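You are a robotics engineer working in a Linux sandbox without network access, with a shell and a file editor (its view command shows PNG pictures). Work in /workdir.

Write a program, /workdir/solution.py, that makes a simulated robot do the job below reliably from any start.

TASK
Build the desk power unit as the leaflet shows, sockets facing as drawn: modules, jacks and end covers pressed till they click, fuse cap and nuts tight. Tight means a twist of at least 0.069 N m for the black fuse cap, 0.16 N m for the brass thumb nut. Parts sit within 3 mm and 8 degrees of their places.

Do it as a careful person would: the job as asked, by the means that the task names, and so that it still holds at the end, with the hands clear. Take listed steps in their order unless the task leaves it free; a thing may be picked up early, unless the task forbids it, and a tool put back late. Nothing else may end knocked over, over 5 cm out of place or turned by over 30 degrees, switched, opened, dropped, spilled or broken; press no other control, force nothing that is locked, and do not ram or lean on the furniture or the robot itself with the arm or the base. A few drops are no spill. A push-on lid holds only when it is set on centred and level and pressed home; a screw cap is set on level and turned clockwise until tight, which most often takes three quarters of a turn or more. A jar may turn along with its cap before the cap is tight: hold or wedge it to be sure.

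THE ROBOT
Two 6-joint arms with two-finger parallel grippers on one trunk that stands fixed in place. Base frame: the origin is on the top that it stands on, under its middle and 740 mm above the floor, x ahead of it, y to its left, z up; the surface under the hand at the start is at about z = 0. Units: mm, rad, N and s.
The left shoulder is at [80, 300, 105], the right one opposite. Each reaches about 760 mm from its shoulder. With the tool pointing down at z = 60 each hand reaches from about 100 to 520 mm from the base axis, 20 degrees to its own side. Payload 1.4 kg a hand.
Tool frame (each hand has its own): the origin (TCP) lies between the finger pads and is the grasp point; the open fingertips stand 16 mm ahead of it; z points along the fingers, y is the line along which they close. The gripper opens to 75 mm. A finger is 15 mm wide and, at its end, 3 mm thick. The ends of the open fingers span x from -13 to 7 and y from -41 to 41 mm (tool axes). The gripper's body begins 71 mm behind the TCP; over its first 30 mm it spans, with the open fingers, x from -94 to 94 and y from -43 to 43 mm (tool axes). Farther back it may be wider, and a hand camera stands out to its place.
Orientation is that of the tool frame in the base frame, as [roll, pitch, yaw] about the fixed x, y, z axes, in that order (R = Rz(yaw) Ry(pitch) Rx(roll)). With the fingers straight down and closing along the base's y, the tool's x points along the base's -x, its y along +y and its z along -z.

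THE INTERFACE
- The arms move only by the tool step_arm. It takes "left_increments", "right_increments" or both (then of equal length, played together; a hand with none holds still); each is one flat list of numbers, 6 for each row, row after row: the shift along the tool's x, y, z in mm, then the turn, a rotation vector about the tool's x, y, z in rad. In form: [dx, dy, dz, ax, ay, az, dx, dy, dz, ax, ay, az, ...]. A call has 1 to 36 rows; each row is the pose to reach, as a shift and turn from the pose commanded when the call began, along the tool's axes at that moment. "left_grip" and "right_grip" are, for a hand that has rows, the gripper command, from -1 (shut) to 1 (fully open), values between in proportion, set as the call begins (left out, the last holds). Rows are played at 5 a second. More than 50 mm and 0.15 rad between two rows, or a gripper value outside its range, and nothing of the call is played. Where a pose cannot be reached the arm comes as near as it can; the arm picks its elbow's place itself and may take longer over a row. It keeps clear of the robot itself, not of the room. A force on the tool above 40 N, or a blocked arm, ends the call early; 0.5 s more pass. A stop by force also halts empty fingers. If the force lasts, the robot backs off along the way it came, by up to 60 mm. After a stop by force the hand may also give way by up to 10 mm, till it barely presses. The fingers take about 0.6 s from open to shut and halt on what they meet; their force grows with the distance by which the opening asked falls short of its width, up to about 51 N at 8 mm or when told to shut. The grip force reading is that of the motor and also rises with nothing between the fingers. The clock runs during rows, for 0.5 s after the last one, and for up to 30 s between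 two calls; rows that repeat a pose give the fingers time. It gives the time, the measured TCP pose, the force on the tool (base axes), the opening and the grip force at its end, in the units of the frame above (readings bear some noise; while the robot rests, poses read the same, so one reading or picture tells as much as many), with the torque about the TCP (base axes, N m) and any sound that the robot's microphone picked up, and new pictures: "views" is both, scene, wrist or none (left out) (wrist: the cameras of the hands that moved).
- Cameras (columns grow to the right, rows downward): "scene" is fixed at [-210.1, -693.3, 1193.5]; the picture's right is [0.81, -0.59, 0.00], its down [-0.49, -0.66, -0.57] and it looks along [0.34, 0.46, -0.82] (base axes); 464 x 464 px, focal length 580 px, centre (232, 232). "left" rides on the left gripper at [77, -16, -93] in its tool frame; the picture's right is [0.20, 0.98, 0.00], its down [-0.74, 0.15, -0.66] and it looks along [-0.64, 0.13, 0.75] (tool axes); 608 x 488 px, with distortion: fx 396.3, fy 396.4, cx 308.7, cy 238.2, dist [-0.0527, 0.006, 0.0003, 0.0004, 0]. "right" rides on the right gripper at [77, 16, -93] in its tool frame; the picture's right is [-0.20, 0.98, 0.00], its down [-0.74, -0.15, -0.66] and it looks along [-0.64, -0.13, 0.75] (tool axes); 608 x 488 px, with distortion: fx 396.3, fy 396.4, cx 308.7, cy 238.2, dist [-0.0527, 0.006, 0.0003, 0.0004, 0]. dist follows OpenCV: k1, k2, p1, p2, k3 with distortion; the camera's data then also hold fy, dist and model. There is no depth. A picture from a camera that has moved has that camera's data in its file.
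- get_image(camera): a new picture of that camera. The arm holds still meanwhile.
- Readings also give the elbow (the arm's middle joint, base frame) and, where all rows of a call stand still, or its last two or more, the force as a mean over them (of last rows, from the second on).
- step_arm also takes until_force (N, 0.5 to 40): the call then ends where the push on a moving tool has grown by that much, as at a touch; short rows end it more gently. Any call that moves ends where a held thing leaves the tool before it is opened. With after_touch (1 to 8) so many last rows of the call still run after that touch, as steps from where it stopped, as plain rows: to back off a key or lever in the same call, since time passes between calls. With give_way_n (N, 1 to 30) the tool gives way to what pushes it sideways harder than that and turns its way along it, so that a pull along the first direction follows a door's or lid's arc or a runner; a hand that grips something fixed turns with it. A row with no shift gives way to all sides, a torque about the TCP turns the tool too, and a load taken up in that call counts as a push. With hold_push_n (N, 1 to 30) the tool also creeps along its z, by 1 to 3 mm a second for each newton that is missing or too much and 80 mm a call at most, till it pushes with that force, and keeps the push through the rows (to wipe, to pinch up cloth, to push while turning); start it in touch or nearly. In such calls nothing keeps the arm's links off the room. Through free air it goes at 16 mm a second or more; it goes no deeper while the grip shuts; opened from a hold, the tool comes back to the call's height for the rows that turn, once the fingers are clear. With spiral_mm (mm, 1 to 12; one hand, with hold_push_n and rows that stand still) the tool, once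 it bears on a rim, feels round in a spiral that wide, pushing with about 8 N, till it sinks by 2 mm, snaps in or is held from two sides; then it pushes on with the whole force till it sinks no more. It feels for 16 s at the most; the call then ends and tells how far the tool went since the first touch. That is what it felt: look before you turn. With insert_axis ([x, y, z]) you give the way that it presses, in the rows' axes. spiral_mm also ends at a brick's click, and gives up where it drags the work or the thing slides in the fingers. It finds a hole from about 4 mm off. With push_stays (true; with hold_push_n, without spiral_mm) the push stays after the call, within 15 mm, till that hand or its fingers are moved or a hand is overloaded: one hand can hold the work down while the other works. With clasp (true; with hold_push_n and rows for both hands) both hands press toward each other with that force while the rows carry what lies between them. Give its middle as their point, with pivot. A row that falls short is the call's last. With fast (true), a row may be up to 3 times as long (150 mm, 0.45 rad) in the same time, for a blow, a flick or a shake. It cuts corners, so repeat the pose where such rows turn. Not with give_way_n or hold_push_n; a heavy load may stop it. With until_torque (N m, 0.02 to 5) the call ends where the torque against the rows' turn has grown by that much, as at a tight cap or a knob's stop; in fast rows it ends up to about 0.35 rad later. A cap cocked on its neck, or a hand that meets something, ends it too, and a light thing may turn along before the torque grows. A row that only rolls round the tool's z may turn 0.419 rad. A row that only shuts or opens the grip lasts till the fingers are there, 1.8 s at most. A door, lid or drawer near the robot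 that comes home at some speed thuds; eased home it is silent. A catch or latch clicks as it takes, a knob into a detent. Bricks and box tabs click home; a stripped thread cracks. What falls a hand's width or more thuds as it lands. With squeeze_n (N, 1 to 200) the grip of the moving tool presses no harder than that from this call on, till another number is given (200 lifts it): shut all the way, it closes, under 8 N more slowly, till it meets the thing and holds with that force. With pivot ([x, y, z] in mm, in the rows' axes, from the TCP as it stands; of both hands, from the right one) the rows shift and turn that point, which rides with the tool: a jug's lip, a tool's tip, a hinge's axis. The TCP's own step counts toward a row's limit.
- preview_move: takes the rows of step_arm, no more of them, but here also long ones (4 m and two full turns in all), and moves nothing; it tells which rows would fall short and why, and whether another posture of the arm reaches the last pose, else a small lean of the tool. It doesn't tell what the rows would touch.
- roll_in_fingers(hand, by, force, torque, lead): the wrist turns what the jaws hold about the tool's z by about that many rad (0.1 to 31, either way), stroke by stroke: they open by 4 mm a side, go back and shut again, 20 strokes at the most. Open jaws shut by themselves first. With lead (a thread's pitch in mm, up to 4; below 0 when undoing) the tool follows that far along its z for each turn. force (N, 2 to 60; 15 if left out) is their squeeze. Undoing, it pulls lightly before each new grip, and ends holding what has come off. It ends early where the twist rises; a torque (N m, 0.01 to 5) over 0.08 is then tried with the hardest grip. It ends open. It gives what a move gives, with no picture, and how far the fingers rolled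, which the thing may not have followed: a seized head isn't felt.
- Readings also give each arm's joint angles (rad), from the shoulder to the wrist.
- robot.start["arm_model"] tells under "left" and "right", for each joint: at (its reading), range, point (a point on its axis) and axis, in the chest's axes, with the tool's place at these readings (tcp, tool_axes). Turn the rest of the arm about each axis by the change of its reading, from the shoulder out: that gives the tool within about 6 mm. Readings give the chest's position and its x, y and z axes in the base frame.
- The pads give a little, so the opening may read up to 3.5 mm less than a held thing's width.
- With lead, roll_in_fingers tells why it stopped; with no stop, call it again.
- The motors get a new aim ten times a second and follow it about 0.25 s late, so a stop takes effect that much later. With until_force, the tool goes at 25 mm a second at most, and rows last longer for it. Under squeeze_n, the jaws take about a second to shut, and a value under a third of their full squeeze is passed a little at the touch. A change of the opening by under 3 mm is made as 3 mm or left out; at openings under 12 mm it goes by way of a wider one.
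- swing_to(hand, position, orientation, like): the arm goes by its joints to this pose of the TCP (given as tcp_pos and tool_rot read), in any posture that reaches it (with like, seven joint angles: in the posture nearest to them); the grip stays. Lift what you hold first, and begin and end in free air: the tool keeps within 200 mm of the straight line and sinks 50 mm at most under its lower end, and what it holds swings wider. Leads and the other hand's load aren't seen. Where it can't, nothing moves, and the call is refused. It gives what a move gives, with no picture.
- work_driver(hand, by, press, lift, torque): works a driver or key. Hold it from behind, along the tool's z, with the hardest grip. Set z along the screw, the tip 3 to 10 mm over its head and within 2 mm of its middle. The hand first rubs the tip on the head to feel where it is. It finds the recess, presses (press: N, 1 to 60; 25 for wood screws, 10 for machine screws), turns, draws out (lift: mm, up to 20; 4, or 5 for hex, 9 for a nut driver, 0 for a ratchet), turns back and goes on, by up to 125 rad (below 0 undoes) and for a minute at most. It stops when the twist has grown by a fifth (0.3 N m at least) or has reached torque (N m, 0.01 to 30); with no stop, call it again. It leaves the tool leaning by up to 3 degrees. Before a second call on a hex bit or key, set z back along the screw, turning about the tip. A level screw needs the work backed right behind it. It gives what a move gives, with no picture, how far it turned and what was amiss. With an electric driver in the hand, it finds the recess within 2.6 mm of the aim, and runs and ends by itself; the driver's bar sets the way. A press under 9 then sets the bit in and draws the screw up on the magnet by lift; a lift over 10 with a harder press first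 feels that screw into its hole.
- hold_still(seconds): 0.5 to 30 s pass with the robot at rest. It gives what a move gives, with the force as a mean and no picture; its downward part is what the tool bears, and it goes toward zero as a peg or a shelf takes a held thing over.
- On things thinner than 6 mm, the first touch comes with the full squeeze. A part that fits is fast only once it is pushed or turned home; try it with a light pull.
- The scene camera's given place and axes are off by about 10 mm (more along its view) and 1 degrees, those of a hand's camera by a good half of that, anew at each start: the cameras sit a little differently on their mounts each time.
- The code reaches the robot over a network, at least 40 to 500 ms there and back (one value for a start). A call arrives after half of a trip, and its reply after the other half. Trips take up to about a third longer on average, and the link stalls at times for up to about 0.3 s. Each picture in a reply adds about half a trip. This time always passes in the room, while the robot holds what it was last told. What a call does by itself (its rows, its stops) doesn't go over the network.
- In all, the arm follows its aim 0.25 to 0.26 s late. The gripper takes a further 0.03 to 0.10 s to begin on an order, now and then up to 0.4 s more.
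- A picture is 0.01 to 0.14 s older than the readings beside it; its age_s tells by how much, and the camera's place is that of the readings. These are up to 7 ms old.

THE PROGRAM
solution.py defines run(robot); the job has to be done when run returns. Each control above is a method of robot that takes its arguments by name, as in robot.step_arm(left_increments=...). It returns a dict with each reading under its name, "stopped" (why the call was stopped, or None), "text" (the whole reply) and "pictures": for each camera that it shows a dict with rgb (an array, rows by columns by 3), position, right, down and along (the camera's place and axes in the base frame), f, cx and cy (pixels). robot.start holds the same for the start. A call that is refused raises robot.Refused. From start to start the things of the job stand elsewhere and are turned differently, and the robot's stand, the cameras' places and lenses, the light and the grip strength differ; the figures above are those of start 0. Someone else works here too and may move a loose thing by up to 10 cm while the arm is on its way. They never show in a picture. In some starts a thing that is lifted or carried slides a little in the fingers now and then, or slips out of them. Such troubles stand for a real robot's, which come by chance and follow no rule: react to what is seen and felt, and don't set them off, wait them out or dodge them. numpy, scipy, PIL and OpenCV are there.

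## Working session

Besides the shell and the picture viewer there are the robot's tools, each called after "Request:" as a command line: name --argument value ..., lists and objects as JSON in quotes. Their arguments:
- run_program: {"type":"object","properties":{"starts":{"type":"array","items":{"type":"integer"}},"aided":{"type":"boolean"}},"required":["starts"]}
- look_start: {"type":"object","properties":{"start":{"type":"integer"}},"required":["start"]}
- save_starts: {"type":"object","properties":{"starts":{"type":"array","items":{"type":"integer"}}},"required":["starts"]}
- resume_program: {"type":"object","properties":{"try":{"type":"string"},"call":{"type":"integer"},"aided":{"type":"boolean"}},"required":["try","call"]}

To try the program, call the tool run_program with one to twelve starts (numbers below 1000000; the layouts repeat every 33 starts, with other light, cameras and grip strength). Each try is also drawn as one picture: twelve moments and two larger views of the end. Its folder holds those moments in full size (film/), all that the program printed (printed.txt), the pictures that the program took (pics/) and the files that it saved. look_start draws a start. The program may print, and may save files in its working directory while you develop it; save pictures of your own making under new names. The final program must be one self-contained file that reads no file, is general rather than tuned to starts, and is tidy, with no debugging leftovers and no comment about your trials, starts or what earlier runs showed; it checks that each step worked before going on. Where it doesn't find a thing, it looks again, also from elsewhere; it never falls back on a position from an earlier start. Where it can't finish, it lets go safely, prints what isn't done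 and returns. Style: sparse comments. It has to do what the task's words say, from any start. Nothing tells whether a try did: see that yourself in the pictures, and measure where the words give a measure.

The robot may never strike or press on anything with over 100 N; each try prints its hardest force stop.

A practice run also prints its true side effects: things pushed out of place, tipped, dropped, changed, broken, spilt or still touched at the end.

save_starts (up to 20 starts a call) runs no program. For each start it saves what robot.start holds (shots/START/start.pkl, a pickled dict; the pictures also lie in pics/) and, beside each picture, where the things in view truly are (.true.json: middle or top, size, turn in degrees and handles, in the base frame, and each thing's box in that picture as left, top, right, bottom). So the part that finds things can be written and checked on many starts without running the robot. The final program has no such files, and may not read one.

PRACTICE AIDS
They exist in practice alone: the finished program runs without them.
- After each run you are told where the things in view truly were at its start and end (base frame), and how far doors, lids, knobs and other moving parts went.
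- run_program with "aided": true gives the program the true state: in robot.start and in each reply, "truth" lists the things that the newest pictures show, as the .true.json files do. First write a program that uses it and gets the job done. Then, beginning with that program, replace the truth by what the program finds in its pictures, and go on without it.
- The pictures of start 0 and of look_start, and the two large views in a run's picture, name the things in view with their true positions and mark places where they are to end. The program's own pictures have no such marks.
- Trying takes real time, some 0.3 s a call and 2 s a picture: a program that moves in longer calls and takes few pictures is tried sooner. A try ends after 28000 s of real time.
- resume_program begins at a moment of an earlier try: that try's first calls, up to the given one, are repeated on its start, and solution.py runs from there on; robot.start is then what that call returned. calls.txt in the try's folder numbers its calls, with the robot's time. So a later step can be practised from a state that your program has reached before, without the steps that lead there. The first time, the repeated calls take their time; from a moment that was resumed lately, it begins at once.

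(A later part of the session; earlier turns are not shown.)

```bash
cd /workdir; cat src/40_arm.py src/65_moves.py
```

```text
# ---------------------------------------------------------------- arms

JOINT_AXES = (2, 1, 1, 1, 0, 2)
MASSES = ((1, (0, 0, 132), 1.2), (2, (0, 0, 126), 1.), (3, (0, 0, 0), .45), (4, (0, 0, 0), .45), (5, (0, 0, -76), .7))
OFFSET_SPREAD = np.array([0.6, 0.8, 0.8, 3, 2.5, 3.5]) * DEG
SAG_SPREAD = np.array([0.08, 0.15, 0.5, 0.8]) * DEG
SLACK = np.array([0.7, 0.7, 0.7, 0.004, 0.004, 0.004])
OPEN, TIP, SPARE, FOOT = 75., 15., 6., (40, 101, 53)


def hand_spheres():
    """Spheres that cover the right hand: centre, radius and the side to which they move as the fingers open."""
    rows = []
    for s, z in itertools.product(BOTH, (TIP, 10, 4, -4, -13, -24, -36, -49, -62)):
        back, thick = np.interp(z, (-49, TIP), (-94, -11)), np.interp(z, (-46, -13, 16), (21, 6.5, 3))
        rows += [(x, s * y, z, 0.03 * (TIP - z), s)
                 for x in np.linspace(back, 7, int((22 - back) / 11)) for y in (0, thick + SPARE)]
    rows += [(x, y, -84, 18, 0) for x in range(-80, 1, 20) for y in (-24, 0, 24)]
    rows += [(-88, y, -56, 8, 0) for y in range(-45, 46, 15)] + [(-44, 0, z, 43, 0) for z in (-125, -165)]
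    camera = [(25, 8, -115, 15), (55, 12, -115, 13), (73, 16, -107, 18), (89, 19, -113, 14), (88, 20, -81, 8), (71, 22, -61, 5)]
    return np.array(rows + [(*row, 0) for row in camera])


SPHERES = hand_spheres()


def joint_twists(frames):
    return np.array([adjoint(inv(frames[6]) @ F)[:, 3 + a] for F, a in zip(frames, JOINT_AXES)]).T


def camera_pose(picture):
    axes = np.array([picture['right'], picture['down'], picture['along']], float).T
    return pose(Rotation.from_matrix(axes).as_matrix(), picture['position'])


def paced(poses, stride=42.):
    """Rows along a closely sampled way, easing in and out."""
    poses = np.asarray(poses)
    turns = Rotation.from_matrix(poses[:, :3, :3])
    cost = np.maximum(norm(np.diff(poses[:, :3, 3], axis=0)) / stride, (turns[:-1].inv() * turns[1:]).magnitude() / 0.14)
    clock = np.r_[0, np.cumsum(cost + 1e-9)]
    n = int(clock[-1] + 2.3)
    speed = np.minimum(np.minimum(0.5 * np.arange(1, n + 1), 0.35 * np.arange(n, 0, -1)), 1)
    speed = np.r_[speed[:n // 2], [1] * int(speed.sum() < clock[-1]), speed[n // 2:]]
    where = np.interp(np.cumsum(speed) / speed.sum() * clock[-1], clock, np.arange(len(poses)))
    index = np.minimum(where.astype(int), len(poses) - 2)
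    return [between(poses[i], poses[i + 1], w - i) for i, w in zip(index, where)]


class Rig:
    """The robot's arms, its newest reply and the number of clicks that it has heard."""

    def __init__(self, robot):
        self.robot, self.reply, self.clicks = robot, robot.start, 0
        self.arms = [Arm(self, side) for side in BASES]

    def step(self, rows, gap=None, **options):
        """Plays each arm's rows, which are poses as the motors read them. Returns why it stopped early, if it did."""
        for arm, poses in rows.items():
            options[arm.side + '_increments'] = np.concatenate([to_twist(inv(arm.command) @ M) for M in poses]).tolist()
            if gap is not None:
                options[arm.side + '_grip'] = float(np.clip(2 * gap / OPEN - 1, -1, 1))
        try:
            self.reply = self.robot.step_arm(**options)
        except self.robot.Refused as refusal:
            raise Failed(f'a move was refused: {refusal}') from None
        self.clicks += bool(re.search('heard:.*(snap|click)', self.reply['text']))
        for arm, poses in rows.items():
            arm.command = arm.read if re.search('commanded pose (is )?now|out of reach', self.reply['text']) else poses[-1]
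            if 'out of reach' in self.reply['text'] and apart(arm.read, poses[-1], 100) > 8:
                return f'the {arm.side} hand fell short'
        return self.reply['stopped']


class Arm:
    """One arm, and what is known of how its hand differs from the readings."""

    def __init__(self, rig, side):
        self.rig, self.side = rig, side
        self.command = self.read
        self.mount = inv(self.read) @ camera_pose(rig.reply['pictures'][side])
        self.errors, self.slack = Unknown(21), np.zeros(6)
        self.rest = pose(DOWN, BASES[side] + (200, 0, 15))
        self.held = self.hold = self.tone = self.blind = None
        self.bumps, mirror = [], -np.sign(BASES[side][1])
        self.hand = SPHERES * (1, mirror, 1, 1, mirror)
        ahead = links(side, inverse(side, pose(DOWN, BASES[side] + (340, 0, 25)))[0])
        self.base_play = np.c_[-DOWN @ joint_twists(ahead)[:3] * OFFSET_SPREAD, 2.5 * np.eye(3)]

    def reading(self, name):
        return np.array(self.rig.reply[f'{self.side}_{name}'], float)

    @property
    def read(self):
        return pose(Rotation.from_euler('xyz', self.reading('tool_rot')).as_matrix(), self.reading('tcp_pos'))

    @property
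    def joints(self):
        return inverse(self.side, self.read)[0]

    @property
    def gap(self):
        return float(self.reading('finger_gap'))

    @property
    def tool(self):
        return self.truly(self.read)

    @property
    def parked(self):
        return norm((self.tool - self.rest)[:3, 3]) < 30

    def trim(self, share=0.5):
        """Lets the next move make up for that share of the way by which the hand rests off its command."""
        self.command = between(self.command, self.read, share)

    def play(self, read):
        """How the hand moves with each error: joint offsets, the foot's shift and lean, sag, and the tool's seat."""
        frames = links(self.side, inverse(self.side, read)[0])
        J, foot = joint_twists(frames), adjoint(inv(read) @ shift(*BASES[self.side]))
        load = [sum(0.00981 * mass * np.cross(UP, apply(frames[k], at) - frames[j][:3, 3]) @ frames[j][:3, JOINT_AXES[j]]
                    for k, at, mass in MASSES if k >= j) for j in range(1, 5)]
        play = np.c_[J * OFFSET_SPREAD, np.zeros((6, 3)), foot[:, 3:5] * 0.4 * DEG, J[:, 1:5] * load * SAG_SPREAD,
                     np.diag([1.5, 1.5, 2, 0.009, 0.009, 0.009])]
        play[:, :9] += foot[:, :3] @ self.base_play
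        return play

    def tools(self, q):
        """Quickly, for many joint readings: about where the tool truly is."""
        true = forward(self.side, q + self.errors.value[:6] * OFFSET_SPREAD)
        return shift(*self.base_play @ self.errors.value[:9]) @ true

    def solve(self, tools):
        """Quickly, for many true poses: the joint readings and their room to the limits."""
        q, margin = inverse(self.side, shift(*-self.base_play @ self.errors.value[:9]) @ tools)
        q = q - self.errors.value[:6] * OFFSET_SPREAD
        return q, np.minimum(margin + 0.02, np.minimum(q - LIMITS[0], LIMITS[1] - q).min(-1))

    def truly(self, read):
        rest = self.play(read)[:, 9:] @ self.errors.value[9:] + self.slack
        return self.tools(inverse(self.side, read)[0]) @ from_twist(rest)

    def aim(self, tool):
        """The reading at which the tool truly has this pose."""
        read = forward(self.side, self.solve(tool)[0])
        for _ in range(2):
            read = read @ inv(self.truly(read)) @ tool
        return read

    def raised(self, tool, height):
        """The pose that much higher, away from the shoulder, and leaning outward as far as the arm's reach demands."""
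        out = (tool[:3, 3] - BASES[self.side]) * (1, 1, 0)
        spot = tool[:3, 3] + UP * max(height, 0) + unit(out) * max(min(height - 20, 170 - norm(out)), 0)
        leans = Rotation.from_rotvec(np.outer(np.arange(0, 50, 2) * DEG, np.cross(unit(out), UP))).as_matrix()
        tools = np.array([pose(lean @ tool[:3, :3], spot) for lean in leans])
        return tools[np.argmax(np.minimum(self.solve(tools)[1], 0.02))]

    def hand_at(self, tools, width):
        centres = self.hand[:, :3] @ tools[:, :3, :3].transpose(0, 2, 1) + tools[:, None, :3, 3]
        return centres + self.hand[:, 4:] * (tools[:, :3, 1] * np.reshape(width, (-1, 1)) / 2)[:, None]

    def leeway(self, q, width):
        """How much nearer to its own foot and shoulder the robot would let the hand come."""
        points = self.hand_at(forward(self.side, q), width) - BASES[self.side]
        foot = np.abs(points + BASES[self.side] * UP) - FOOT
        shoulder = norm(points - SHOULDER * np.c_[np.cos(q[:, 0]), np.sin(q[:, 0]), np.zeros(len(q))][:, None]) - 48
        return (np.minimum(outside(foot), shoulder) - self.hand[:, 3]).min(1)

    def spheres(self, q, width):
        """Centres and radii of spheres over the hand and the links, for many joint readings."""
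        out = np.c_[np.cos(q[:, 0]), np.sin(q[:, 0]), np.zeros(len(q))][:, None]
        upper, fore, wrist, motor = (out * np.sin(a)[:, None, None] + UP * np.cos(a)[:, None, None]
                                     for a in np.cumsum([q[:, 1], q[:, 2] - BEND, q[:, 3] + BEND, 0 * q[:, 0] - np.pi / 2], 0))
        arm = (BASES[self.side] + SHOULDER * out + UPPER_ARM * upper * np.c_[[0.5, 0.75, 1, 1, 1, 1, 1, 1]]
               + FOREARM * fore * np.c_[[0, 0, 0, 0.25, 0.5, 0.75, 1, 1]])
        arm[:, -1:] += WRIST * wrist + 67 * motor
        return np.concatenate([self.hand_at(self.tools(q), width), arm], 1), np.r_[SPHERES[:, 3], [48] * 7, 44]

    def anchor(self, view, slack, learn=False):
        """Sets a view where the readings say, free to give by `slack` and, to learn, with the arm's errors."""
        carry = adjoint(inv(self.mount))
        view.place(self.truly(view.read) @ self.mount)
        if learn:
            play = carry @ self.play(view.read)
            view.place(view.pose @ inv(from_twist(play @ self.errors.value)))
            view.free(play, self.errors)
        view.free(carry * slack)

    def view(self):
        """The newest picture of this hand's camera."""
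        tool = self.tool
        view = View(self.rig.reply['pictures'][self.side], tool @ self.mount)
        view.arm, view.read = self, self.read
        things = [(FINGERS[s].shape, tool @ shift(y=s * self.gap / 2)) for s in BOTH] + [(PALM, tool)]
        things += [pair for arm in self.rig.arms for pair in zip(LINKS, links(arm.side, arm.joints))]
        things += [(HAND, arm.read) for arm in self.rig.arms if arm is not self] + [(STAND.shape, np.eye(4))]
        view.hand = [(shape, inv(view.pose) @ at) for shape, at in things]
        return view


# ---------------------------------------------------------------- moving and looking

CRUISE = 85.


class Mover:
    """Takes the hands about without touching anything, and keeps the world up to date from their pictures."""

    def __init__(self, robot):
        self.rig, self.world, self.dice = Rig(robot), World(), np.random.default_rng(0)

    def play(self, arm, rows, gap=None, views=None, **options):
        for first in range(0, len(rows), 36):
            if views and first + 36 >= len(rows):
                options['views'] = views
            stopped = self.rig.step({arm: rows[first:first + 36]}, gap, **options)
            if stopped:
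                raise Failed(stopped)

    def wait(self, arm, rows=1, gap=None, **options):
        self.play(arm, [arm.command] * rows, gap, **options)

    def lowest(self, arm, q):
        points, radii = arm.spheres(q, arm.gap)
        low = (points[..., 2] - radii).min(1)
        if arm.held:
            loads = arm.tools(q) @ arm.hold
            low = np.minimum(low, (loads[:, 2, :3] @ arm.held.shape.points.T).min(1) + loads[:, 2, 3])
        return low

    def way(self, arm, goal):
        """Joint readings from here to the goal: up, across and down."""
        ends = np.array([arm.joints, goal])
        up, down = (arm.solve(arm.raised(tool, CRUISE - low))[0] for tool, low in zip(arm.tools(ends), self.lowest(arm, ends)))
        need = min(self.world.room(arm, np.array([up, down]), arm.gap).min() - 0.5, ROOMY)
        ways, costs = [], []
        for spread in np.linspace(0, 1, 150):
            shares = np.sort(self.dice.uniform(-0.3, 1.3, (2, 6)).clip(0, 1), 0) if spread else np.c_[[1 / 3, 2 / 3]]
            vias = up + (down - up) * shares + spread * self.dice.normal((0, -0.2, 0, 0, 0, 0), 0.35)
            way = np.vstack([np.linspace(a, b, 10) for a, b in itertools.pairwise([up, *vias.clip(*LIMITS * 0.98), down])])
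            room = min(self.world.room(arm, way, arm.gap).min(), self.lowest(arm, way).min() - 55)
            if room >= min(need, 2):
                ways.append(way)
                costs.append(np.abs(np.diff(way, axis=0)).max(1).sum() + max(need - room, 0) / 2)
            if room >= need and (not spread or len(ways) > 5):
                break
        if not ways:
            raise Failed(f'the {arm.side} arm has no free way')
        return np.r_[np.linspace(ends[0], up, 4), ways[np.argmin(costs)], np.linspace(down, goal, 4)]

    def travel(self, arm, tool, gap=None, views=None):
        """Takes the hand to a pose. If it meets something, it backs off and keeps away from there in future."""
        arm.slack = np.zeros(6)
        way = self.way(arm, inverse(arm.side, arm.aim(tool))[0])
        rows = paced([arm.command, *forward(arm.side, way[1:])])
        try:
            self.play(arm, rows + rows[-1:], gap, views)
            if apart(arm.read, arm.command, 100) > 16:
                raise Failed(f'the {arm.side} hand fell short')
        except Failed as trouble:
            if 'held thing' not in str(trouble):
                arm.bumps += [arm.joints, way[-1]]
                back = way[np.argmin(norm(way - arm.joints))::-1][:5]
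                self.rig.step({arm: paced([arm.command, *forward(arm.side, back)])})
            raise
        finally:
            arm.trim(np.interp(apart(arm.read, arm.command, 100), (1, 4), (0.2, 1)))

    def park(self, arm):
        if not arm.parked:
            self.travel(arm, arm.rest)

    def picture(self, arm):
        if arm.side not in self.rig.reply['pictures']:
            self.wait(arm, views='wrist')
        view = arm.view()
        if arm.tone is not None:
            label(view, arm.tone)
        return view

    def outlooks(self, arm, spots, weights):
        """Free poses from which the hand sees these spots well, the best first, each after its worth."""
        q = self.dice.uniform((-1.6, -0.8, 0.9, 0.5, -1.1, -1.95), (1.6, 0.9, 2.4, 1.48, 1.1, 1.95), (5000, 6))
        eyes = arm.tools(q) @ arm.mount
        good = np.flatnonzero((eyes[:, 2, 2] < -0.72) & (np.abs(eyes[:, 2, 3] - 300) < 90))
        good = good[self.lowest(arm, q[good]) > CRUISE]
        good = good[self.world.room(arm, q[good], 0) > 10][:300]
        worth = []
        for eye in eyes[good]:
            arm.blind.place(eye)
            worth.append(weights @ (sharpness(spots - eye[:3, 3]) * arm.blind.label_at(arm.blind.project(spots))))
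        worth = worth / (1 + 0.08 * np.abs(q[good] - arm.joints).max(1))
        return [(worth[i], arm, arm.tools(q[good[i]])) for i in np.argsort(-worth)[:4]]

    def scout(self, weights, arms, least=0.):
        """Takes the picture that shows most of the weighted spots, if it is worth that much."""
        wanted = weights > 0.02 * weights.max()
        choices = [choice for arm in arms for choice in self.outlooks(arm, SPOTS[wanted], weights[wanted])]
        for worth, arm, tool in sorted(choices, key=lambda choice: -choice[0]):
            if worth < least:
                return None
            try:
                self.travel(arm, tool, 0, 'wrist')
                return self.picture(arm)
            except Failed as trouble:
                print('looking from elsewhere:', trouble)
        raise Failed('no place to look from')

    def get_bearings(self):
        """Looks round from above the near part of the top, and learns the cameras' seats and the arms' errors."""
        rig, world, views = self.rig, self.world, []
        shots = {arm: [(rig.reply['pictures'][arm.side], arm.gap)] for arm in rig.arms}
        for gap in OPEN / 2, 0:
            rig.step({arm: [arm.read] * 4 for arm in rig.arms}, gap, views='wrist')
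            for arm in rig.arms:
                shots[arm].append((rig.reply['pictures'][arm.side], arm.gap))
        for arm in rig.arms:
            arm.blind = View(shots[arm][0][0], arm.mount)
            fingers = [(shape, np.eye(4)) for shape in (FINGERS[-1].shape, FINGERS[1].shape, PALM)]
            arm.blind.labels = np.pad(~arm.blind.cover(fingers, 14)[14:-14, 14:-14], 14)
            self.park(arm)
        for arm in rig.arms:
            own, before = [], world.seen.copy()
            for _ in range(6):
                weights = 0.35 ** (world.seen - 0.7 * before) * np.interp(at_cells(world.inside, SPOTS), (-250, 0), (0.1, 1))
                own.append(self.scout(weights * (SPOTS[:, 0] > 60), [arm]))
                own[-1].labels = np.uint8(arm.blind.labels)
                world.note(own[-1])
                shots[arm] = (shots[arm] + [(rig.reply['pictures'][arm.side], arm.gap)])[:5]
            self.park(arm)
            seat_camera(arm, shots[arm], own)
            arm.tone = top_tone(own)
            for view in own:
                label(view, arm.tone)
                arm.anchor(view, SLACK, learn=True)
            views += own
        match_blobs(views)
        for view in views:
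            view.place(view.pose)
        world.built = [b for b in [find_long(HOUSING, views, [])] if b]
        frame = [b for b in [find_long(FRAME, views, world.built)] if b]
        for most, reaches in (1, (12, 6, 3)), (3, (6, 3)):
            world.chart(views)
            world.loose = frame + discover(views, views, world.built + frame, LOOSE, world.on_top, most)
            calibrate(views, world.bodies, reaches)
            world.votes[:] = 0
        world.chart(views)
        world.seen[:] = 0
        for view in views:
            world.note(view)
        return views

    def survey(self):
        world, views = self.world, self.get_bearings()
        for _ in range(16):
            view = self.scout(world.interest(), self.rig.arms, 0 if any(world.short_of(k) for k in LOOSE) else 25)
            if not view:
                break
            views.append(view)
            world.locate(views[-1])
            world.chart(views[-1:])
            world.revise(views, LOOSE)
            world.note(views[-1])
        calibrate(views, world.bodies, (6, 3))
        world.votes[:] = 0
        world.chart(views)
        for view, body in itertools.product(views, world.lying(COVER)):
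            orient(view, body, world.bodies)
        return views
```

```bash
cd /workdir; cat src/80_job.py src/90_run.py src/25_parts.py
```

```text
# ---------------------------------------------------------------- the job

TAPS = np.array([(0, 0), (1, 0), (-1, 0), (0, 0), (0.5, 1), (0.5, -1), (-0.5, 1), (-0.5, -1)])
CLOCKWISE = np.array([turn(z=-angle) for angle in np.arange(0, 720, 4) * DEG])


class Step:
    """A part's seat on its host, the heights over it at which the part enters and catches, and how it is made fast."""

    def __init__(self, kind, host, x, z, entry, catch=0., torque=0.):
        self.kind, self.host, self.seat, self.entry, self.catch, self.torque = kind, host, shift(x, 0, z), entry, catch, torque
        self.lean = (8 if torque else 28 if kind is FUSE else 20) * DEG
        self.inside, self.sunk = max(entry - 8, catch), entry - {NUT: 1.1, CAP: 1.75}.get(kind, 3.5)
        self.proud = entry + 5 if torque else entry - 0.5 if catch else 5
        self.play = {NUT: 1.8, FRAME: 5}.get(kind, 3)
        self.taps = TAPS * (0.7 if kind.round else 2.2 if kind is FRAME else 1.3)
        self.wall = (RIM + FASCIA - TONGUE_TOP) * (kind is COVER)


STEPS = ([Step(kind, HOUSING, x, FLOOR, RIM - FLOOR, 10 if kind is DATA else 5.5)
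          for kind, x in zip(MODULES, (WALLS[:-1] + WALLS[1:]) / 2)]
         + [Step(kind, DATA, x, TOP - 20, 20, 6) for kind, x in zip(JACKS, PORTS.values())]
         + [Step(FUSE, HOLDER, 0, 20.7, 25.3), Step(CAP, HOLDER, 0, TOP, 6.2, 4.3, torque=0.069),
            Step(FRAME, HOUSING, 0, RIM, STUD_TOP - RIM)]
         + [Step(NUT, HOUSING, s * STUD_X, RIM + FASCIA, 8.3, 5.5, torque=0.16) for s in BOTH]
         + [Step(COVER, HOUSING, s * TONGUE_X, FLOOR, TONGUE_TOP - FLOOR, 6) for s in BOTH])


class Builder(Handler):
    """Guides the parts into their places and makes them fast."""

    def __init__(self, robot):
        super().__init__(robot)
        self.lost, self.needed_fit, self.presses = False, 0., 0

    def host(self, step):
        return next(body for body in self.world.built if body.kind is step.host)

    def seat(self, step, height=0.):
        return self.host(step).pose @ step.seat @ shift(z=height)

    def find_housing(self):
        """Looks for the housing afresh, with all that is built into it."""
        world, unit = self.world, self.world.built
        for body, x in itertools.product(unit[:1], (-170, 0, 170)):
            world.doubt(apply(body.pose, (x, 0, 0)))
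        world.built = []
        try:
            unit = self.find_group(unit or [Body(HOUSING, np.eye(4))])
        finally:
            world.built = unit
        self.lost = False

    def check_housing(self):
        self.lost = self.world.unit_fit < self.needed_fit
        if self.lost:
            self.needed_fit *= 0.8
            raise Failed('the housing is not where it was')

    def sight(self, arm, step):
        """Looks at the held part and its host. Returns where the part is, as seen from its seat."""
        view, host = self.look(arm), self.host(step)
        self.check_housing()
        if host.kind is not HOUSING:
            host.loosen((0.3, 0.3, 0, 0, 0, 0.005))
            fit([(view, host)], self.world.bodies, (3,))
            host.place(host.pose)
        return (inv(self.seat(step)) @ arm.tool @ arm.hold)[:3, 3]

    def has_entered(self, arm, step):
        spot = self.sight(arm, step)
        return spot[2] < step.sunk and norm(spot[:2]) < step.play

    def wobble(self, arm, step, twins):
        """Turns a cap or nut to and fro on the rim and circles it meanwhile, so that it drops onto the thread."""
        tools = self.seat(step, step.entry - 2) @ twins @ inv(arm.hold)
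        rows = [arm.aim(shift(radius * np.cos(k), radius * np.sin(k)) @ tools[min(2 * abs((k + 8) % 16 - 8), len(tools) - 1)])
                for k, radius in enumerate(np.interp(range(33), (0, 25, 32), (0.5, 2.5, 0)))]
        self.play(arm, paced([arm.command] + rows))

    def bites(self, arm, step, twins):
        """Gives a cap or nut its first turn. Returns whether it is then seen on the thread; if not, it is turned back."""
        if not self.has_entered(arm, step):
            self.wobble(arm, step, twins)
        tools = self.seat(step, step.catch - 0.5) @ twins @ inv(arm.hold)
        with contextlib.suppress(Failed):
            self.twist(arm, tools, 0.1)
            if self.has_entered(arm, step):
                return True
        self.turn_back(arm, tools)
        return False

    def guide(self, arm, step, twins):
        """Lines the held part up and lowers it, from slightly different places till it is seen to enter."""
        def tool(height):
            berth = 0.2 * np.sign(step.seat[0, 3]) * np.clip(height - step.entry, 0, step.wall) + 0.4 * (step.kind in MODULES[:-1])
            return self.seat(step, height) @ shift(tap[0] + berth, tap[1]) @ twins[0] @ inv(arm.hold)

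        def sinks(height):
            self.glide(arm, tool(height), stride=2)
            return (arm.tool - tool(height))[2, 3] < 2 or arm.reading('wrist_force')[2] < 10 + 1.5 * attempt

        def lowest():
            heights = np.arange(step.catch, step.inside + 1)
            room = self.world.room(arm, arm.solve(np.array([tool(h) for h in heights]))[0], self.width, [arm.held])
            return heights[np.argmax(np.minimum(room, 1.5))]

        def enters():
            if step.torque:
                sinks(step.catch - 1)
                return self.bites(arm, step, twins)
            return sinks(step.entry - 4.5) and sinks(step.inside) and self.has_entered(arm, step) and sinks(lowest())

        tap = step.taps[0]
        self.travel(arm, arm.raised(tool(step.entry + step.wall), 16), views='wrist')
        self.sight(arm, step)
        for attempt, tap in enumerate(step.taps):
            for _ in range(3):
                if strain(arm, tool(step.inside)[None], self.width) >= NEVER or tool(0)[2, 2] > -np.cos(2.5 * step.lean):
                    raise Failed(f'the {step.kind.name} hangs askew')
                self.glide(arm, tool(step.entry + 3), stride=6, views='wrist')
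                self.sight(arm, step)
                if apart(arm.tool, tool(step.entry + 3), step.kind.shape.radius) < 1.5:
                    break
                arm.trim()
            self.glide(arm, tool(step.entry + 1.5))
            self.settle(arm, tool(step.entry + 1.5), 0.5 + step.kind.shape.radius / 200)
            if enters():
                break
            self.glide(arm, tool(step.entry + 9), views='wrist')
            self.sight(arm, step)
        else:
            raise Failed(f'the {step.kind.name} does not go in')

    def height(self, arm, step):
        """How far the newest part stands above its seat, by sight. If it has left its place, it counts as loose again."""
        world, view, body = self.world, self.picture(arm), self.world.built.pop()
        view.hand.append((body.shape, inv(view.pose) @ body.pose))
        world.locate(view)
        view.hand.pop()
        world.built.append(body)
        self.check_housing()
        seat = self.seated(body, step)
        starts = [shift(z=z) @ seat for z in np.arange(0, step.entry + 3, 3)]
        fit_best(view, body, world.bodies, starts, (0.4, 0.4, 3, 0.02, 0.02, 0.02), (6, 3))
        height = apply(body.pose - seat, body.shape.centre)[2]
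        body.place(shift(z=height) @ seat)
        if not self.rig.clicks and (body.score < 0.45 or height > step.proud):
            starts = [start @ turn(*tilt) for start in starts[::-2][:3] for tilt in [(0, 0, 0), *circle(0.3, 0, n=4)]]
            fit_best(view, body, world.bodies, starts, (3, 3, 3, 0.2, 0.2, 0.1), (14, 7, 3))
            world.loose.append(world.built.pop())
            raise Failed(f'the {step.kind.name} is not in its place')
        return height

    def seated(self, body, step):
        return min(self.seat(step) @ step.kind.twins, key=lambda at: apart(at, body.pose))

    def set_in(self, step):
        """Brings a part into its place and lets go of it."""
        twins = step.kind.twins[::1 + step.kind.round]
        arm, goal = self.fetch(step.kind, self.seat(step, step.inside) @ twins, step.lean)
        twins = self.arc(arm, step, step.catch, inv(arm.hold), arm.held) if step.torque else twins[goal:]
        self.rig.clicks = 0
        try:
            self.guide(arm, step, twins)
        except Failed:
            if self.holds(arm) or norm((arm.tool @ arm.hold - self.seat(step))[:3, 3]) > step.entry + 3:
                raise
        self.world.built.append(self.let_go(arm))
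        self.rise(arm, 25, views='wrist')
        self.height(arm, step)

    def press(self, step, body):
        """Pushes a part home with the fingertips."""
        gap, top = 10 if body.kind in JACKS else 37, min(body.shape.high[2], TOP)
        tips = np.array([spin @ pose(DOWN, top * UP) @ turn(y=lean) @ shift(-1, 0, -TIP)
                         for spin in spins(2) for lean in np.arange(-30, 21, 5) * DEG])
        costs = np.array([strain(arm, body.pose @ tips, gap, self.world, self.world.built) + arm.parked
                          for arm in self.rig.arms]) + 30 * (1 + tips[:, 2, 2])
        side, best = np.unravel_index(np.argmin(costs), costs.shape)
        arm, tip = self.rig.arms[side], tips[best]
        if apart(arm.tool, body.pose @ tip, 60) > 50:
            self.make_way(arm)
            self.travel(arm, shift(z=15) @ body.pose @ tip, gap, 'wrist')
            self.height(arm, step)
        self.glide(arm, shift(z=10) @ body.pose @ tip, shift(z=2) @ body.pose @ tip, stride=6, gap=gap)
        axis = -arm.tool[2, :3]
        for _ in range(3):
            self.wait(arm, 12, hold_push_n=30, insert_axis=axis.tolist())
            if self.rig.clicks:
                break
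        arm.command = arm.command @ shift(*axis * ((inv(arm.command) @ arm.read)[:3, 3] @ axis + 14))
        self.glide(arm, shift(z=16) @ body.pose @ tip, views='wrist')
        arm.command = arm.command @ shift(*axis * ((inv(arm.command) @ arm.read)[:3, 3] @ axis))
        self.presses += 1
        if self.height(arm, step) > (3 if self.rig.clicks else 0.7) or not self.rig.clicks and self.presses < 3:
            raise Failed(f'the {step.kind.name} has not clicked home')

    def arc(self, arm, step, height, grasp, body):
        """The longest run of clockwise turns through which this arm can take the part."""
        tools = self.seat(step, height) @ CLOCKWISE @ grasp
        good = strain(arm, tools, self.width + 2 * SPARE, self.world, [body]) < 3
        good[1:] &= np.abs(np.diff(arm.solve(tools)[0][:, 5])) < 0.3
        runs = ndimage.label(good)[0]
        if not runs.any():
            raise Failed(f'the {arm.side} hand cannot turn the {step.kind.name}')
        return CLOCKWISE[runs == np.argmax(np.bincount(runs)[1:]) + 1][:62]

    def twist(self, arm, tools, torque):
        """Turns what the fingers hold through these poses. Returns whether it met that torque.

        The wrist springs back at such a stop, so it then goes a little further and stays wound up.
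        """
        rows = [arm.aim(shift(z=-1) @ tool) for tool in tools[nearest(tools, arm.tool):]]
        stopped = self.rig.step({arm: paced([arm.command] + rows[:max(len(rows) - 4, 1)])[:36]}, until_torque=torque)
        if stopped and 'torque' not in stopped:
            raise Failed(stopped)
        if stopped:
            here = nearest(rows, arm.read)
            self.play(arm, paced([arm.command] + rows[here:here + 5]))
        return bool(stopped)

    def turn_back(self, arm, tools):
        rows = paced([arm.command] + [arm.aim(tool) for tool in tools[nearest(tools, arm.tool)::-1]])
        self.play(arm, rows + rows[-1:], views='wrist')

    def screw(self, step, body):
        """Turns a cap or nut down stroke by stroke, till it holds against half as much again as is asked."""
        grasp, arcs = pose(DOWN, (body.shape.high[2] - 8.5 + TIP) * UP) @ shift(1), {}
        for arm in self.rig.arms:
            with contextlib.suppress(Failed):
                arcs[arm] = len(self.arc(arm, step, 0, grasp, body)) - 10 * arm.parked
        arm = max(arcs, key=arcs.get, default=arm)
        height, squeeze, snug = max((body.pose - self.seat(step))[2, 3], 0), 12 + 150 * step.torque, False
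        self.make_way(arm)
        start = self.seat(step, height) @ self.arc(arm, step, height, grasp, body)[0] @ grasp
        self.travel(arm, shift(z=14) @ start, self.width + 2 * SPARE, 'wrist')
        for _ in range(30):
            height = np.clip(self.height(arm, step), 0, step.entry)
            tools = self.seat(step, height) @ self.arc(arm, step, height, grasp, body)[:14 if snug else None] @ grasp
            self.glide(arm, tools[0], stride=8)
            self.wait(arm, 4, 0, squeeze_n=squeeze)
            self.check_grip(arm, body)
            tight = self.twist(arm, tools, 1.5 * step.torque if snug else 0.1)
            self.wait(arm, 3, self.width + 2 * SPARE)
            arm.trim()
            if tight and snug and height < 1.5:
                return self.rise(arm, 30)
            squeeze, snug = squeeze + 6 * (snug and not tight), tight
            self.turn_back(arm, shift(z=5) @ tools)
        raise Failed(f'the {step.kind.name} does not get tight')

    def build_in(self, step):
        """Does whatever is still missing of a step."""
        world = self.world
        if (self.lost or not world.built) and not any(arm.held for arm in self.rig.arms):
            self.find_housing()
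        if len(world.built) < STEPS.index(step) + 2:
            self.set_in(step)
        body = world.built[-1]
        if step.catch:
            (self.screw if step.torque else self.press)(step, body)
        body.place(self.seated(body, step))

    def install(self, step):
        self.used, self.rebuffs, self.needed_fit, self.presses = [], 0, 0.55, 0
        self.persist(self.build_in, step)

    def withdraw(self):
        for arm in self.rig.arms * 2:
            with contextlib.suppress(Failed):
                self.recover(keep=False)
            with contextlib.suppress(Failed):
                self.park(arm)


def run(robot):
    builder, to_do = Builder(robot), list(STEPS)
    try:
        builder.survey()
        while to_do:
            builder.install(to_do[0])
            to_do.pop(0)
    except Failed as trouble:
        print('giving up:', trouble)
    finally:
        builder.withdraw()
        print('not done: ' + ', '.join(step.kind.name for step in to_do) if to_do else 'the unit is built')
# ---------------------------------------------------------------- parts

def spins(n):
    return np.array([turn(z=2 * np.pi * k / n) for k in range(n)])


class Kind:
    """A sort of thing, drawn upright about the middle of its foot: x along the housing, y away from the robot.

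    `grip` is the height above which the pads may hold it, `axes` are the lines along which they may close and
    `turns` tells how often it looks the same in one turn about z.
    """

    def __init__(self, name, solids, marks=(), count=1, grip=0., axes=(), turns=2):
        self.name, self.shape, self.count = name, Shape(solids, marks), count
        self.grip, self.axes, self.round = grip, axes, turns == ROUND
        self.twins = spins(turns)
        sides = [(1, 0, 0), (0, 1, 0), (-1, 0, 0), (0, -1, 0)][:max(4 // turns, 1)]
        self.rests = [shift(*-self.shape.centre * (1, 1, 0))] + [self.rest(down) for down in sides + [(0, 0, 1)] if axes]

    def rest(self, down):
        """The pose, centred over the origin, in which it lies on the face that looks this way."""
        centre, faces = self.shape.centre, ConvexHull(self.shape.points).equations
        normal = faces[np.argmin(faces[:, :3] @ down / (faces @ np.r_[centre, 1])), :3] * (np.abs(down) + UP > 0)
        R = Rotation.align_vectors([-UP], [unit(normal)])[0].as_matrix()
        return pose(R, np.r_[-(R @ centre)[:2], -(self.shape.points @ R[2]).min()])


def module(name, colour, half, solids=(), marks=(), foot=None, axes=(0, 1, 2), **more):
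    solids = [box(foot or colour, half - 1.45, 20.3, 0, 22.1, chamfer=1.8), box(colour, half, 22.35, 22.1, TOP), *solids]
    return Kind(name, solids, marks, grip=22., axes=axes, **more)


ROUND, TOP, BOTH = 24, 39.9, (-1, 1)
WALLS = -180 + 22.5 * np.array([0, 1, 2, 4, 6, 8, 10, 11, 15, 16])
FLOOR, RIM, FASCIA, STUD_X, STUD_TOP, TONGUE_X, TONGUE_TOP = 6., 27.9, 17., 197.9, 53.2, 222.5, 22.2
PORTS = dict(zip(('blue', 'green', 'orange', 'purple'), 21 * (np.arange(4) - 1.5)))
PINS = [('hole', circle(3.75, TOP, 0, 11.05))] + [('hole', circle(2.7, TOP, s * 9.55, -8)) for s in BOTH]

SWITCH = module('switch module', 'black', 10.8, [box('red', 6.2, 13, TOP, 42.6)], axes=(0, 1))
HOLDER = module('fuse module', 'yellow', 10.8, [turned('black', [(6.9, TOP), (6.9, 46)])], [('hole', circle(3.6, 46))],
                axes=(0, 1))
WHITE = module('white socket', 'white', 22.1, marks=PINS, foot='grey', count=3, turns=1)
RED = module('red socket', 'red', 22.1, marks=PINS, turns=1)
CHARGER = module('charger module', 'grey', 10.8, marks=[('hole', square(6.5, 2.7, TOP, 0, s * 9)) for s in BOTH])
DATA = module('data module', 'black', 44.6, axes=(1, 2), turns=1,
              marks=[mark for colour, x in PORTS.items()
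                     for mark in (('hole', square(7.8, 8.7, TOP, x)), (colour, square(7.5, 4.5, TOP, x, 15.5)))])
NUMBER = module('number module', 'blue', 10.8)
JACKS = [Kind(colour + ' jack', [box(colour, 7.4, 8.35, 0, 31, chamfer=1.65)], [('hole', square(5.8, 4.5, 31))],
              axes=(0, 1, 2)) for colour in PORTS]
FUSE = Kind('fuse', [turned('metal', [(3.1, 0), (3.1, 5.5)]), turned('white', [(2.95, 5.5), (2.95, 26.2)]),
                     turned('metal', [(3.1, 26.2), (3.1, 31.7)])], axes=(1,), turns=ROUND)
CAP = Kind('fuse cap', [turned('black', [(10.2, 0), (10.2, 18.1), (8.8, 19.5)])], [('hole', circle(7.1, 0)[::-1])],
           axes=(1,), turns=ROUND)
NUT = Kind('thumb nut', [turned('brass', [(7, 0), (7, 3.8)]), turned('brass', [(12.2, 3.8), (12.2, 13.9)])],
           [('hole', circle(3.25, 13.9)), ('hole', circle(3.25, 0)[::-1])], count=2, grip=4., axes=(1,), turns=ROUND)
COVER = Kind('end cover', [box('black', 8.8, 28.9, 0, 38.9)], [('hole', square(4.2, 17.8, 0)[::-1])], count=2,
             axes=(0, 1, 2))
FRAME = Kind('fascia frame', [solid for s in BOTH for solid in (box('slate', 16.1, 28.7, 0, FASCIA, s * 196.5),
                                                               box('slate', 180.4, 2.8, 0, FASCIA, 0, s * 25.9))],
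             [('hole', circle(3.7, FASCIA, s * STUD_X)) for s in BOTH], axes=(1,))
BLOCK = Kind('wooden block', [box('wood', 20, 20, 0, 15.4)], turns=4)
HOUSING = Kind('housing', [box('metal', 232, 28.85, 2.8, FLOOR)] + [box('metal', 1.5, 21.15, FLOOR, RIM, x) for x in WALLS[1:-1]]
               + [solid for s in BOTH for solid in (
                   box('metal', 212.8, 3.85, FLOOR, RIM, 0, s * 25), box('metal', 17.15, 21.15, FLOOR, RIM, s * 195.65),
                   turned('metal', [(2.7, RIM), (2.7, STUD_TOP - 1.5), (1.6, STUD_TOP)], s * STUD_X),
                   ('metal', [square(3.9 - c, 17.4 - c, z, s * TONGUE_X)
                              for c, z in ((0, FLOOR), (0, TONGUE_TOP - 1.5), (1.5, TONGUE_TOP))]))])
MODULES = [SWITCH, HOLDER, WHITE, WHITE, WHITE, RED, CHARGER, DATA, NUMBER]
HOLLOW = [CAP, COVER]
LOOSE = list(dict.fromkeys(MODULES)) + JACKS + HOLLOW + [NUT, BLOCK]


def finger(s):
    rings = []
    for z, outer in (-62, 22), (-46, 19.8), (-13, 6.5), (13.6, 2.05):
        front, back, inner = np.array([6.5, -4.3, -1.05]) + np.array([1.1, -67.8, 3.9]) * (16 - z) / 78
        rings.append(square((front - back) / 2, (outer - inner) / 2, z, (front + back) / 2, s * (outer + inner) / 2))
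    rings[3][[0, 3], 2] -= 1.65
    return Kind('finger', [('finger', rings[:3]), ('finger', rings[2:]), box('finger', 30, 6, -62, -44, -22, s * 16)])


FINGERS = {s: finger(s) for s in BOTH}
PALM = Shape([box('finger', 52, 70, -100, -60, x=-42)])
HAND = Shape([box('finger', 100, 62, -200, 16)])
LINKS = [Shape([turned('finger', [(38, -105), (44, 45)])]), Shape([box('finger', 37, 48, -36, UPPER_ARM + 40)]),
         Shape([box('finger', 60, 45, -40, FOREARM + 35, x=-20)]), Shape([box('finger', 70, 45, -WRIST - 35, 35)])]
STAND = Kind('stand', [turned('finger', [(47, 0), (47, 90)]), box('finger', 30, 30, 90, 200),
                       box('finger', 120, 55, 150, 700, x=-120)]
             + [box('finger', *size, x, y) for x, y, _ in BASES.values() for size in ((37, 101, 0, 4), (30, 34, 4, 135))])
```

```bash
cd /workdir; cat tmp/s.sh; cat tmp/lib.py | head -80; ls runs/037_start315 | head -40; cat src/dev.py
```

```text
#!/bin/bash
# tmp/s.sh run step [pattern] [lines]
sed -n "/^#### STEP $2 /,/^#### STEP $(($2+1)) /p" /workdir/runs/$1/trace.txt | grep -E "${3:-take|put|sight|HEIGHT|twist|heard|hold_push|trying|inspect|REVISE}" | sed 's/slack.*unit/unit/; s/ M \[.*//; s/insert_axis.*moved/moved/; s/  */ /g' | cut -c1-${5:-130} | head -${4:-50}
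import os
os.environ['OMP_NUM_THREADS']=os.environ['OPENBLAS_NUM_THREADS']='1'
import pickle,glob,json,time,sys
for f in sorted(glob.glob('/workdir/src/[0-9]*.py'))+['/workdir/src/dev.py']: exec(compile(open(f).read(),f,'exec'))
def pose_of(r,h): return pose(Rotation.from_euler('xyz',r[h+'_tool_rot']).as_matrix(),r[h+'_tcp_pos'])
def sheet(ims,c,f='/workdir/tmp/m.png',k=1):
    ims=list(ims)
    while len(ims)%c: ims.append(ims[0]*0)
    g=np.vstack([np.hstack(ims[i:i+c]) for i in range(0,len(ims),c)])
    cv2.imwrite(f,cv2.resize(g,None,fx=k,fy=k,interpolation=cv2.INTER_AREA))
LC=np.uint8([(0,0,0),(110,140,110),(80,100,80),(50,50,50),(140,140,140),(255,255,255),(0,0,255),(0,128,255),(0,255,255),(0,255,0),(255,0,0),(255,0,200)])
def plan_view(w,text=''):
    im=np.zeros(CELLS+(3,),np.uint8);im[w.inside>0]=(70,90,70);im[(w.votes>.3)]+=np.uint8((40,50,40));im[(w.votes<-.3)&(w.inside<0)]=(0,0,70)
    for b in [w.stand]+w.bodies:
        for s,p in zip(b.shape.solids,b.shape.paints[b.shape.starts]): fill(im,cells(apply(b.pose,s)),tuple(PALETTE[p][::-1]*1.25))
    im=im[::-1,::-1][50:-50,40:-40].copy();cv2.putText(im,text,(4,26),0,1,(0,255,255),2)
    return im
def at_call(run,ck,n):
    """state of a checkpoint with the reply of call n"""
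    b=load_state(f'/workdir/runs/{run}/ck_{ck}.pkl'); b.rig.robot=Replay('/workdir/runs/'+run,n); b.rig.reply=b.rig.robot.start
    for a in b.rig.arms: a.slack=np.zeros(6); a.command=a.read
    return b
calls.txt
ck_108.pkl
ck_161.pkl
ck_193.pkl
ck_233.pkl
ck_26.pkl
ck_272.pkl
ck_311.pkl
ck_354.pkl
ck_389.pkl
ck_425.pkl
ck_473.pkl
ck_55.pkl
ck_81.pkl
film.png
printed.txt
solution.py
trace.txt
v028.jpg
v031.jpg
v032.jpg
v037.jpg
v040.jpg
v041.jpg
v042.jpg
v043.jpg
v049.jpg
v052.jpg
v055.jpg
v056.jpg
v059.jpg
v065.jpg
v068.jpg
v069.jpg
v070.jpg
v075.jpg
v078.jpg
v081.jpg
v082.jpg
v085.jpg


# ================= development harness
import pickle, time, os, sys, traceback, glob, resource
cv2.setNumThreads(1)
np.set_printoptions(precision=2, suppress=True, linewidth=200)
_G = globals()
def _named():
    d = {}
    for n, v in list(_G.items()):
        if isinstance(v, type) and v.__module__ == Kind.__module__: d['c' + n] = v
    ks = LOOSE + [HOUSING, FRAME, STAND, FUSE]
    for k in ks: d['k' + k.name] = k; d['s' + k.name] = k.shape
    for s in BOTH: d[f'kf{s}'] = FINGERS[s]; d[f'sf{s}'] = FINGERS[s].shape
    for i, s in enumerate([PALM, HAND] + LINKS): d[f'sx{i}'] = s
    d["cc"] = Builder
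    return d
def save_state(obj, path):
    ids = {id(v): n for n, v in _named().items()}
    class P(pickle.Pickler):
        def persistent_id(self, o): return 'robot' if isinstance(o, (Tap, Replay)) else ids.get(id(o))
    import gzip
    with gzip.open(path, 'wb', 1) as f: P(f).dump(obj)
def load_state(path, robot=None):
    d = _named(); d['robot'] = robot
    class U(pickle.Unpickler):
        def persistent_load(self, n): return d[n]
    import gzip
    b = U(gzip.open(path, 'rb')).load()
    b.__class__ = Builder
    for o, d in [(b, dict(origin=None, used=[], block_tries=3, width=0, lost=False, needed_fit=.6)), (b.rig, dict(clicks=0)), (b.world, dict(unit_fit=1))] + [(a, dict(bumps=[], command=a.read, hand=SPHERES * (1, -np.sign(BASES[a.side][1]), 1, 1, -np.sign(BASES[a.side][1])))) for a in b.rig.arms] + [(x, dict(certainty=0, score=0)) for x in b.world.bodies]:
        for k, v in d.items(): o.__dict__.setdefault(k, v)
    if not hasattr(b.world, 'far'): b.world.chart([])
    return b
def pack(r):
    r = dict(r); r['pictures'] = {k: dict(p, rgb=cv2.imencode('.png', np.uint8(p['rgb']))[1]) for k, p in r.get('pictures', {}).items()}
    return r
def unpack(r):
    r = dict(r); r['pictures'] = {k: dict(p, rgb=cv2.imdecode(p['rgb'], 1)) for k, p in r['pictures'].items()}
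    return r
def read_log(folder):
    L = []
    with open(folder + '/log.pkl', 'rb') as f:
        try:
            while True: L.append(pickle.load(f))
        except EOFError: return L
USUAL = ('time_s', 'left_', 'right_', 'left joints', 'right joints', 'chest ', 'picture', 'stops so far', 'truth', 'hardest press')
class Tap:
    def __init__(s, robot, n=0):
        s.robot, s.start, s.n, s.Refused = robot, robot.start, n, robot.Refused
        s.f = open('log.pkl', 'wb'); pickle.dump((n, 'start', {}, pack(s.start)), s.f)
    def __getattr__(s, name):
        def call(**kw):
            try: r = getattr(s.robot, name)(**kw)
            except s.Refused as e:
                print('REFUSED', name, e); raise
            s.n += 1; pickle.dump((s.n, name, kw, pack(r)), s.f); s.f.flush()
            odd = [l for l in r['text'].split('\n') if not l.startswith(USUAL) and l.strip()]
            if odd: print(f'   [{s.n}]', ' | '.join(odd)[:400])
            return r
        return call
class Replay:
    class Refused(Exception): pass
    class End(BaseException): pass
    def __init__(s, folder, n=None, last=1e9):
        s.L = {e[0]: e for e in read_log(folder)}; s.n = min(s.L) if n is None else n; s.start = unpack(s.L[s.n][3]); s.last = last
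    def __getattr__(s, name):
        def call(**kw):
            s.n += 1
            if s.n not in s.L or s.n > s.last: raise s.End()
            return unpack(s.L[s.n][3])
        return call
def draw(view, traces, k=1, text=''):
    im = (255 * np.clip(view.rgb[..., ::-1] / 230, 0, 1) ** .7).astype(np.uint8)
    im = cv2.resize(im, None, fx=k, fy=k, interpolation=cv2.INTER_CUBIC)
    for t in traces:
        px = view.project(apply(t.body.pose, t.points)); tr = t.match(.9)[1] if hasattr(t, 'found') else np.ones(len(px))
        for p, w in zip(px, tr): cv2.circle(im, tuple(int(v) for v in ((p + .5) * k - .5) * 16), 14, (0, 255, 0) if w > .5 else (0, 0, 255), -1, cv2.LINE_AA, 4)
    im = im[::-1, ::-1].copy(); cv2.putText(im, text, (4, 16), 0, .5, (0, 255, 255), 1)
    return im
def tw(M): return to_twist(M) * [1, 1, 1, 57.3, 57.3, 57.3]
def checkpoint(b, tag=''):
    if isinstance(b.rig.robot, Tap):
        save_state(b, f'ck_{b.rig.robot.n}.pkl')
    print(f'== checkpoint {b.rig.robot.n} {tag} t={b.rig.reply["time_s"]} cpu={time.process_time():.0f} mem={resource.getrusage(0).ru_maxrss // 1024}')
def resume(robot):
    """the state saved at the moment that robot.start shows"""
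    best = None
    for f in sorted(glob.glob(open('/workdir/tmp/resume.txt').read().strip())):
        b = load_state(f); r = b.rig.reply
        d = sum(np.abs(np.array(r[k]) - robot.start[k]).sum() for k in ('left_tcp_pos', 'right_tcp_pos', 'time_s'))
        if best is None or d < best[0]: best = d, f, b
    d, f, b = best
    print('resume', f, round(d, 1))
    b.rig.robot = Tap(robot, int(f.split('_')[-1][:-4])); b.rig.reply = robot.start
    for a in b.rig.arms:
        if not hasattr(a, 'command'): a.command = a.read
    return b
def _wrap(cls, name, after):
    f = getattr(cls, name)
    def g(self, *a, **k):
        pre = after(self, *a, **k); next(pre)
        r = f(self, *a, **k)
        try: pre.send(r)
        except StopIteration: pass
        return r
    setattr(cls, name, g)
def _n(arm): return arm.rig.robot.n
def snap(view, bodies, tag):
    if not isinstance(view.arm.rig.robot, Tap) and not os.environ.get('SNAP'): return
    hand = view.hand; view.hand = [h for h in hand if not any(h[0] is b.shape for b in bodies)]
    T = [t for t in (Trace(view, b, bodies) for b in in_sight(view, bodies, 400)) if len(t.edge) > 3]
    for t in T: t.search(3)
    view.hand = hand
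    cv2.imwrite(os.environ.get('SNAP', '') + f'v{_n(view.arm):03d}.jpg', draw(view, T, text=f'{_n(view.arm)} {tag}'), [1, 88])
def _look(self, arm):
    yield_ = yield
    print(f'  {_n(arm)} look {arm.side[0]} slack', (arm.slack * [1, 1, 1, 57, 57, 57]).round(1), f'unit {self.world.unit_fit:.2f}', tw(self.world.built[0].pose)[[0, 1, 5]].round(1))
    snap(yield_, self.world.bodies + [arm.held] * bool(arm.held), 'look')
def _load(self, arm, view):
    h = arm.hold; yield
    c = shift(*arm.held.shape.centre); d = tw(arm.hold @ inv(h)); d[:3] = (arm.hold @ c - h @ c)[:3, 3]
    print(f'  {_n(arm)} load gap {arm.gap - self.width:.1f} sup {arm.held.score:.2f} moved', d)
    if sys._getframe(2).f_code.co_name != 'look': snap(view, self.world.bodies + [arm.held], 'load')
def _glide(self, arm, *tools, **k):
    yield
    r = self.rig.reply
    print(f'  {_n(arm)} glide', arm.tool[:3, 3].round(1), 'miss', (arm.tool - tools[-1])[:3, 3].round(1), tw(arm.tool @ inv(tools[-1]))[3:].round(1), 'F', r[arm.side + '_wrist_force'])
def _wait(self, arm, *a, **k):
    t = arm.tool; yield
    r = self.rig.reply
    print(f'  {_n(arm)} wait', a, k, 'moved', (arm.tool - t)[:3, 3].round(1), 'gap', arm.gap, r[arm.side + '_gripper_force'], 'F', r[arm.side + '_wrist_force'])
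def _inspect(self, body, view):
    p = body.pose; r = yield
    print(f'  {_n(view.arm)} inspect {body.kind.name}', r, tw(inv(p) @ body.pose), self.world.loose[-1].kind.name, round(self.world.loose[-1].score, 2))
def _solve(self, choose):
    self.cost, _, self.chain = yield
def _drag(self, body):
    print(' DRAG', body.kind.name, body.centre.round()); yield
def _first(self, *a):
    r = yield; t = self.body.pose @ r[1]
    print(f' take {self.body.kind.name} at', self.body.centre.round(), f'up {self.body.pose[2, 2]:.1f} {r[0].side} tilt {np.arcsin(t[2, 0]) / DEG:.0f} w {r[2]:.0f} cost {self.cost:.1f} via', [self.places[p][:2, 3].round().tolist() for p in self.chain])
def _put(self, arm, tipped, place):
    print(' put', place[:3, 3].round(), f'up {place[2, 2]:.1f} tipped {apart(tipped, place, 573) / 10:.0f} tilt {np.arcsin((tipped @ inv(arm.hold))[2, 0]) / DEG:.0f}'); yield
def _height(self, arm, step):
    body = self.world.built[-1]; r = yield
    print(f'  {_n(arm)} HEIGHT {body.kind.name}', np.round(r, 1), 'sup', round(body.score, 2), 'slack', (arm.slack * [1, 1, 1, 57, 57, 57]).round(1), f'unit {self.world.unit_fit:.2f}', tw(self.world.built[0].pose)[[0, 1, 5]].round(1))
    v = self.picture(arm); snap(v, self.world.bodies, 'height')
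def _sight(self, arm, step):
    r = yield; d = inv(self.seat(step)) @ arm.tool @ arm.hold
    print(f'  {_n(arm)} sight', d[:3, 3].round(1), 'tilt', (d[:2, 2] / DEG).round(1))
def _twist(self, arm, tools, torque):
    q = arm.joints[5]; r = yield
    print(f'  {_n(arm)} twist arc {4 * len(tools)} tq {torque:.2f} turned {(arm.joints[5] - q) / DEG:.0f}', r, 'M', arm.reading('moment'), 'F', arm.reading('wrist_force'), 'lag', tw(inv(arm.command) @ arm.read).round(1))
def _revise(self, views, kinds):
    old = list(self.loose); yield
    ch = [f'{s}{b.kind.name}{b.centre.round()}' for s, A, B in (('-', old, self.loose), ('+', self.loose, old)) for b in A if b not in B]
    if ch: print(f'  {_n(views[-1].arm)} REVISE', *ch)
def _travel(self, arm, tool, *a, **k):
    yield
    print(f'  {_n(arm)} travel {arm.side[0]}', arm.tool[:3, 3].round(), 'miss', (arm.tool - tool)[:3, 3].round(1))
def summary(b):
    w = b.world
    print('short', [(k.name, w.short_of(k)) for k in LOOSE + [FRAME, HOUSING] if w.short_of(k)])
def go(b, last=20):
    """the job from where the state stands"""
    try:
        for i in range(max(len(b.world.built) - 1, 0), last):
            print(f'#### STEP {i} {STEPS[i].kind.name}')
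            b.install(STEPS[i]); checkpoint(b, f'step {i}')
            if os.path.exists('/workdir/tmp/stop'): break
    except Failed as e:
        print('GIVING UP', e)
    finally:
        b.withdraw()
        print('END built', len(b.world.built) - 1, f't={b.rig.reply["time_s"]}')
if not os.environ.get('QUIET'):
    for _c, _nn, _f in ((Handler, 'look', _look), (Handler, 'see_load', _load), (Handler, 'glide', _glide), (Mover, 'wait', _wait), (Handler, 'inspect', _inspect),
                    (Route, 'first_grasp', _first), (Route, 'solve', _solve), (Handler, 'drag', _drag), (Builder, 'sight', _sight), (Builder, 'twist', _twist), (World, 'revise', _revise), (Mover, 'travel', _travel), (Handler, 'put', _put), (Builder, 'height', _height)): _wrap(_c, _nn, _f)
    del _c
class Log:
    def __enter__(s): s.out = sys.stdout; sys.stdout = open('trace.txt', 'w', buffering=1)
    def __exit__(s, *e):
        if e[0]: traceback.print_exc(file=sys.stdout); print(repr(e[1]), file=s.out)
        sys.stdout = s.out; return True
```

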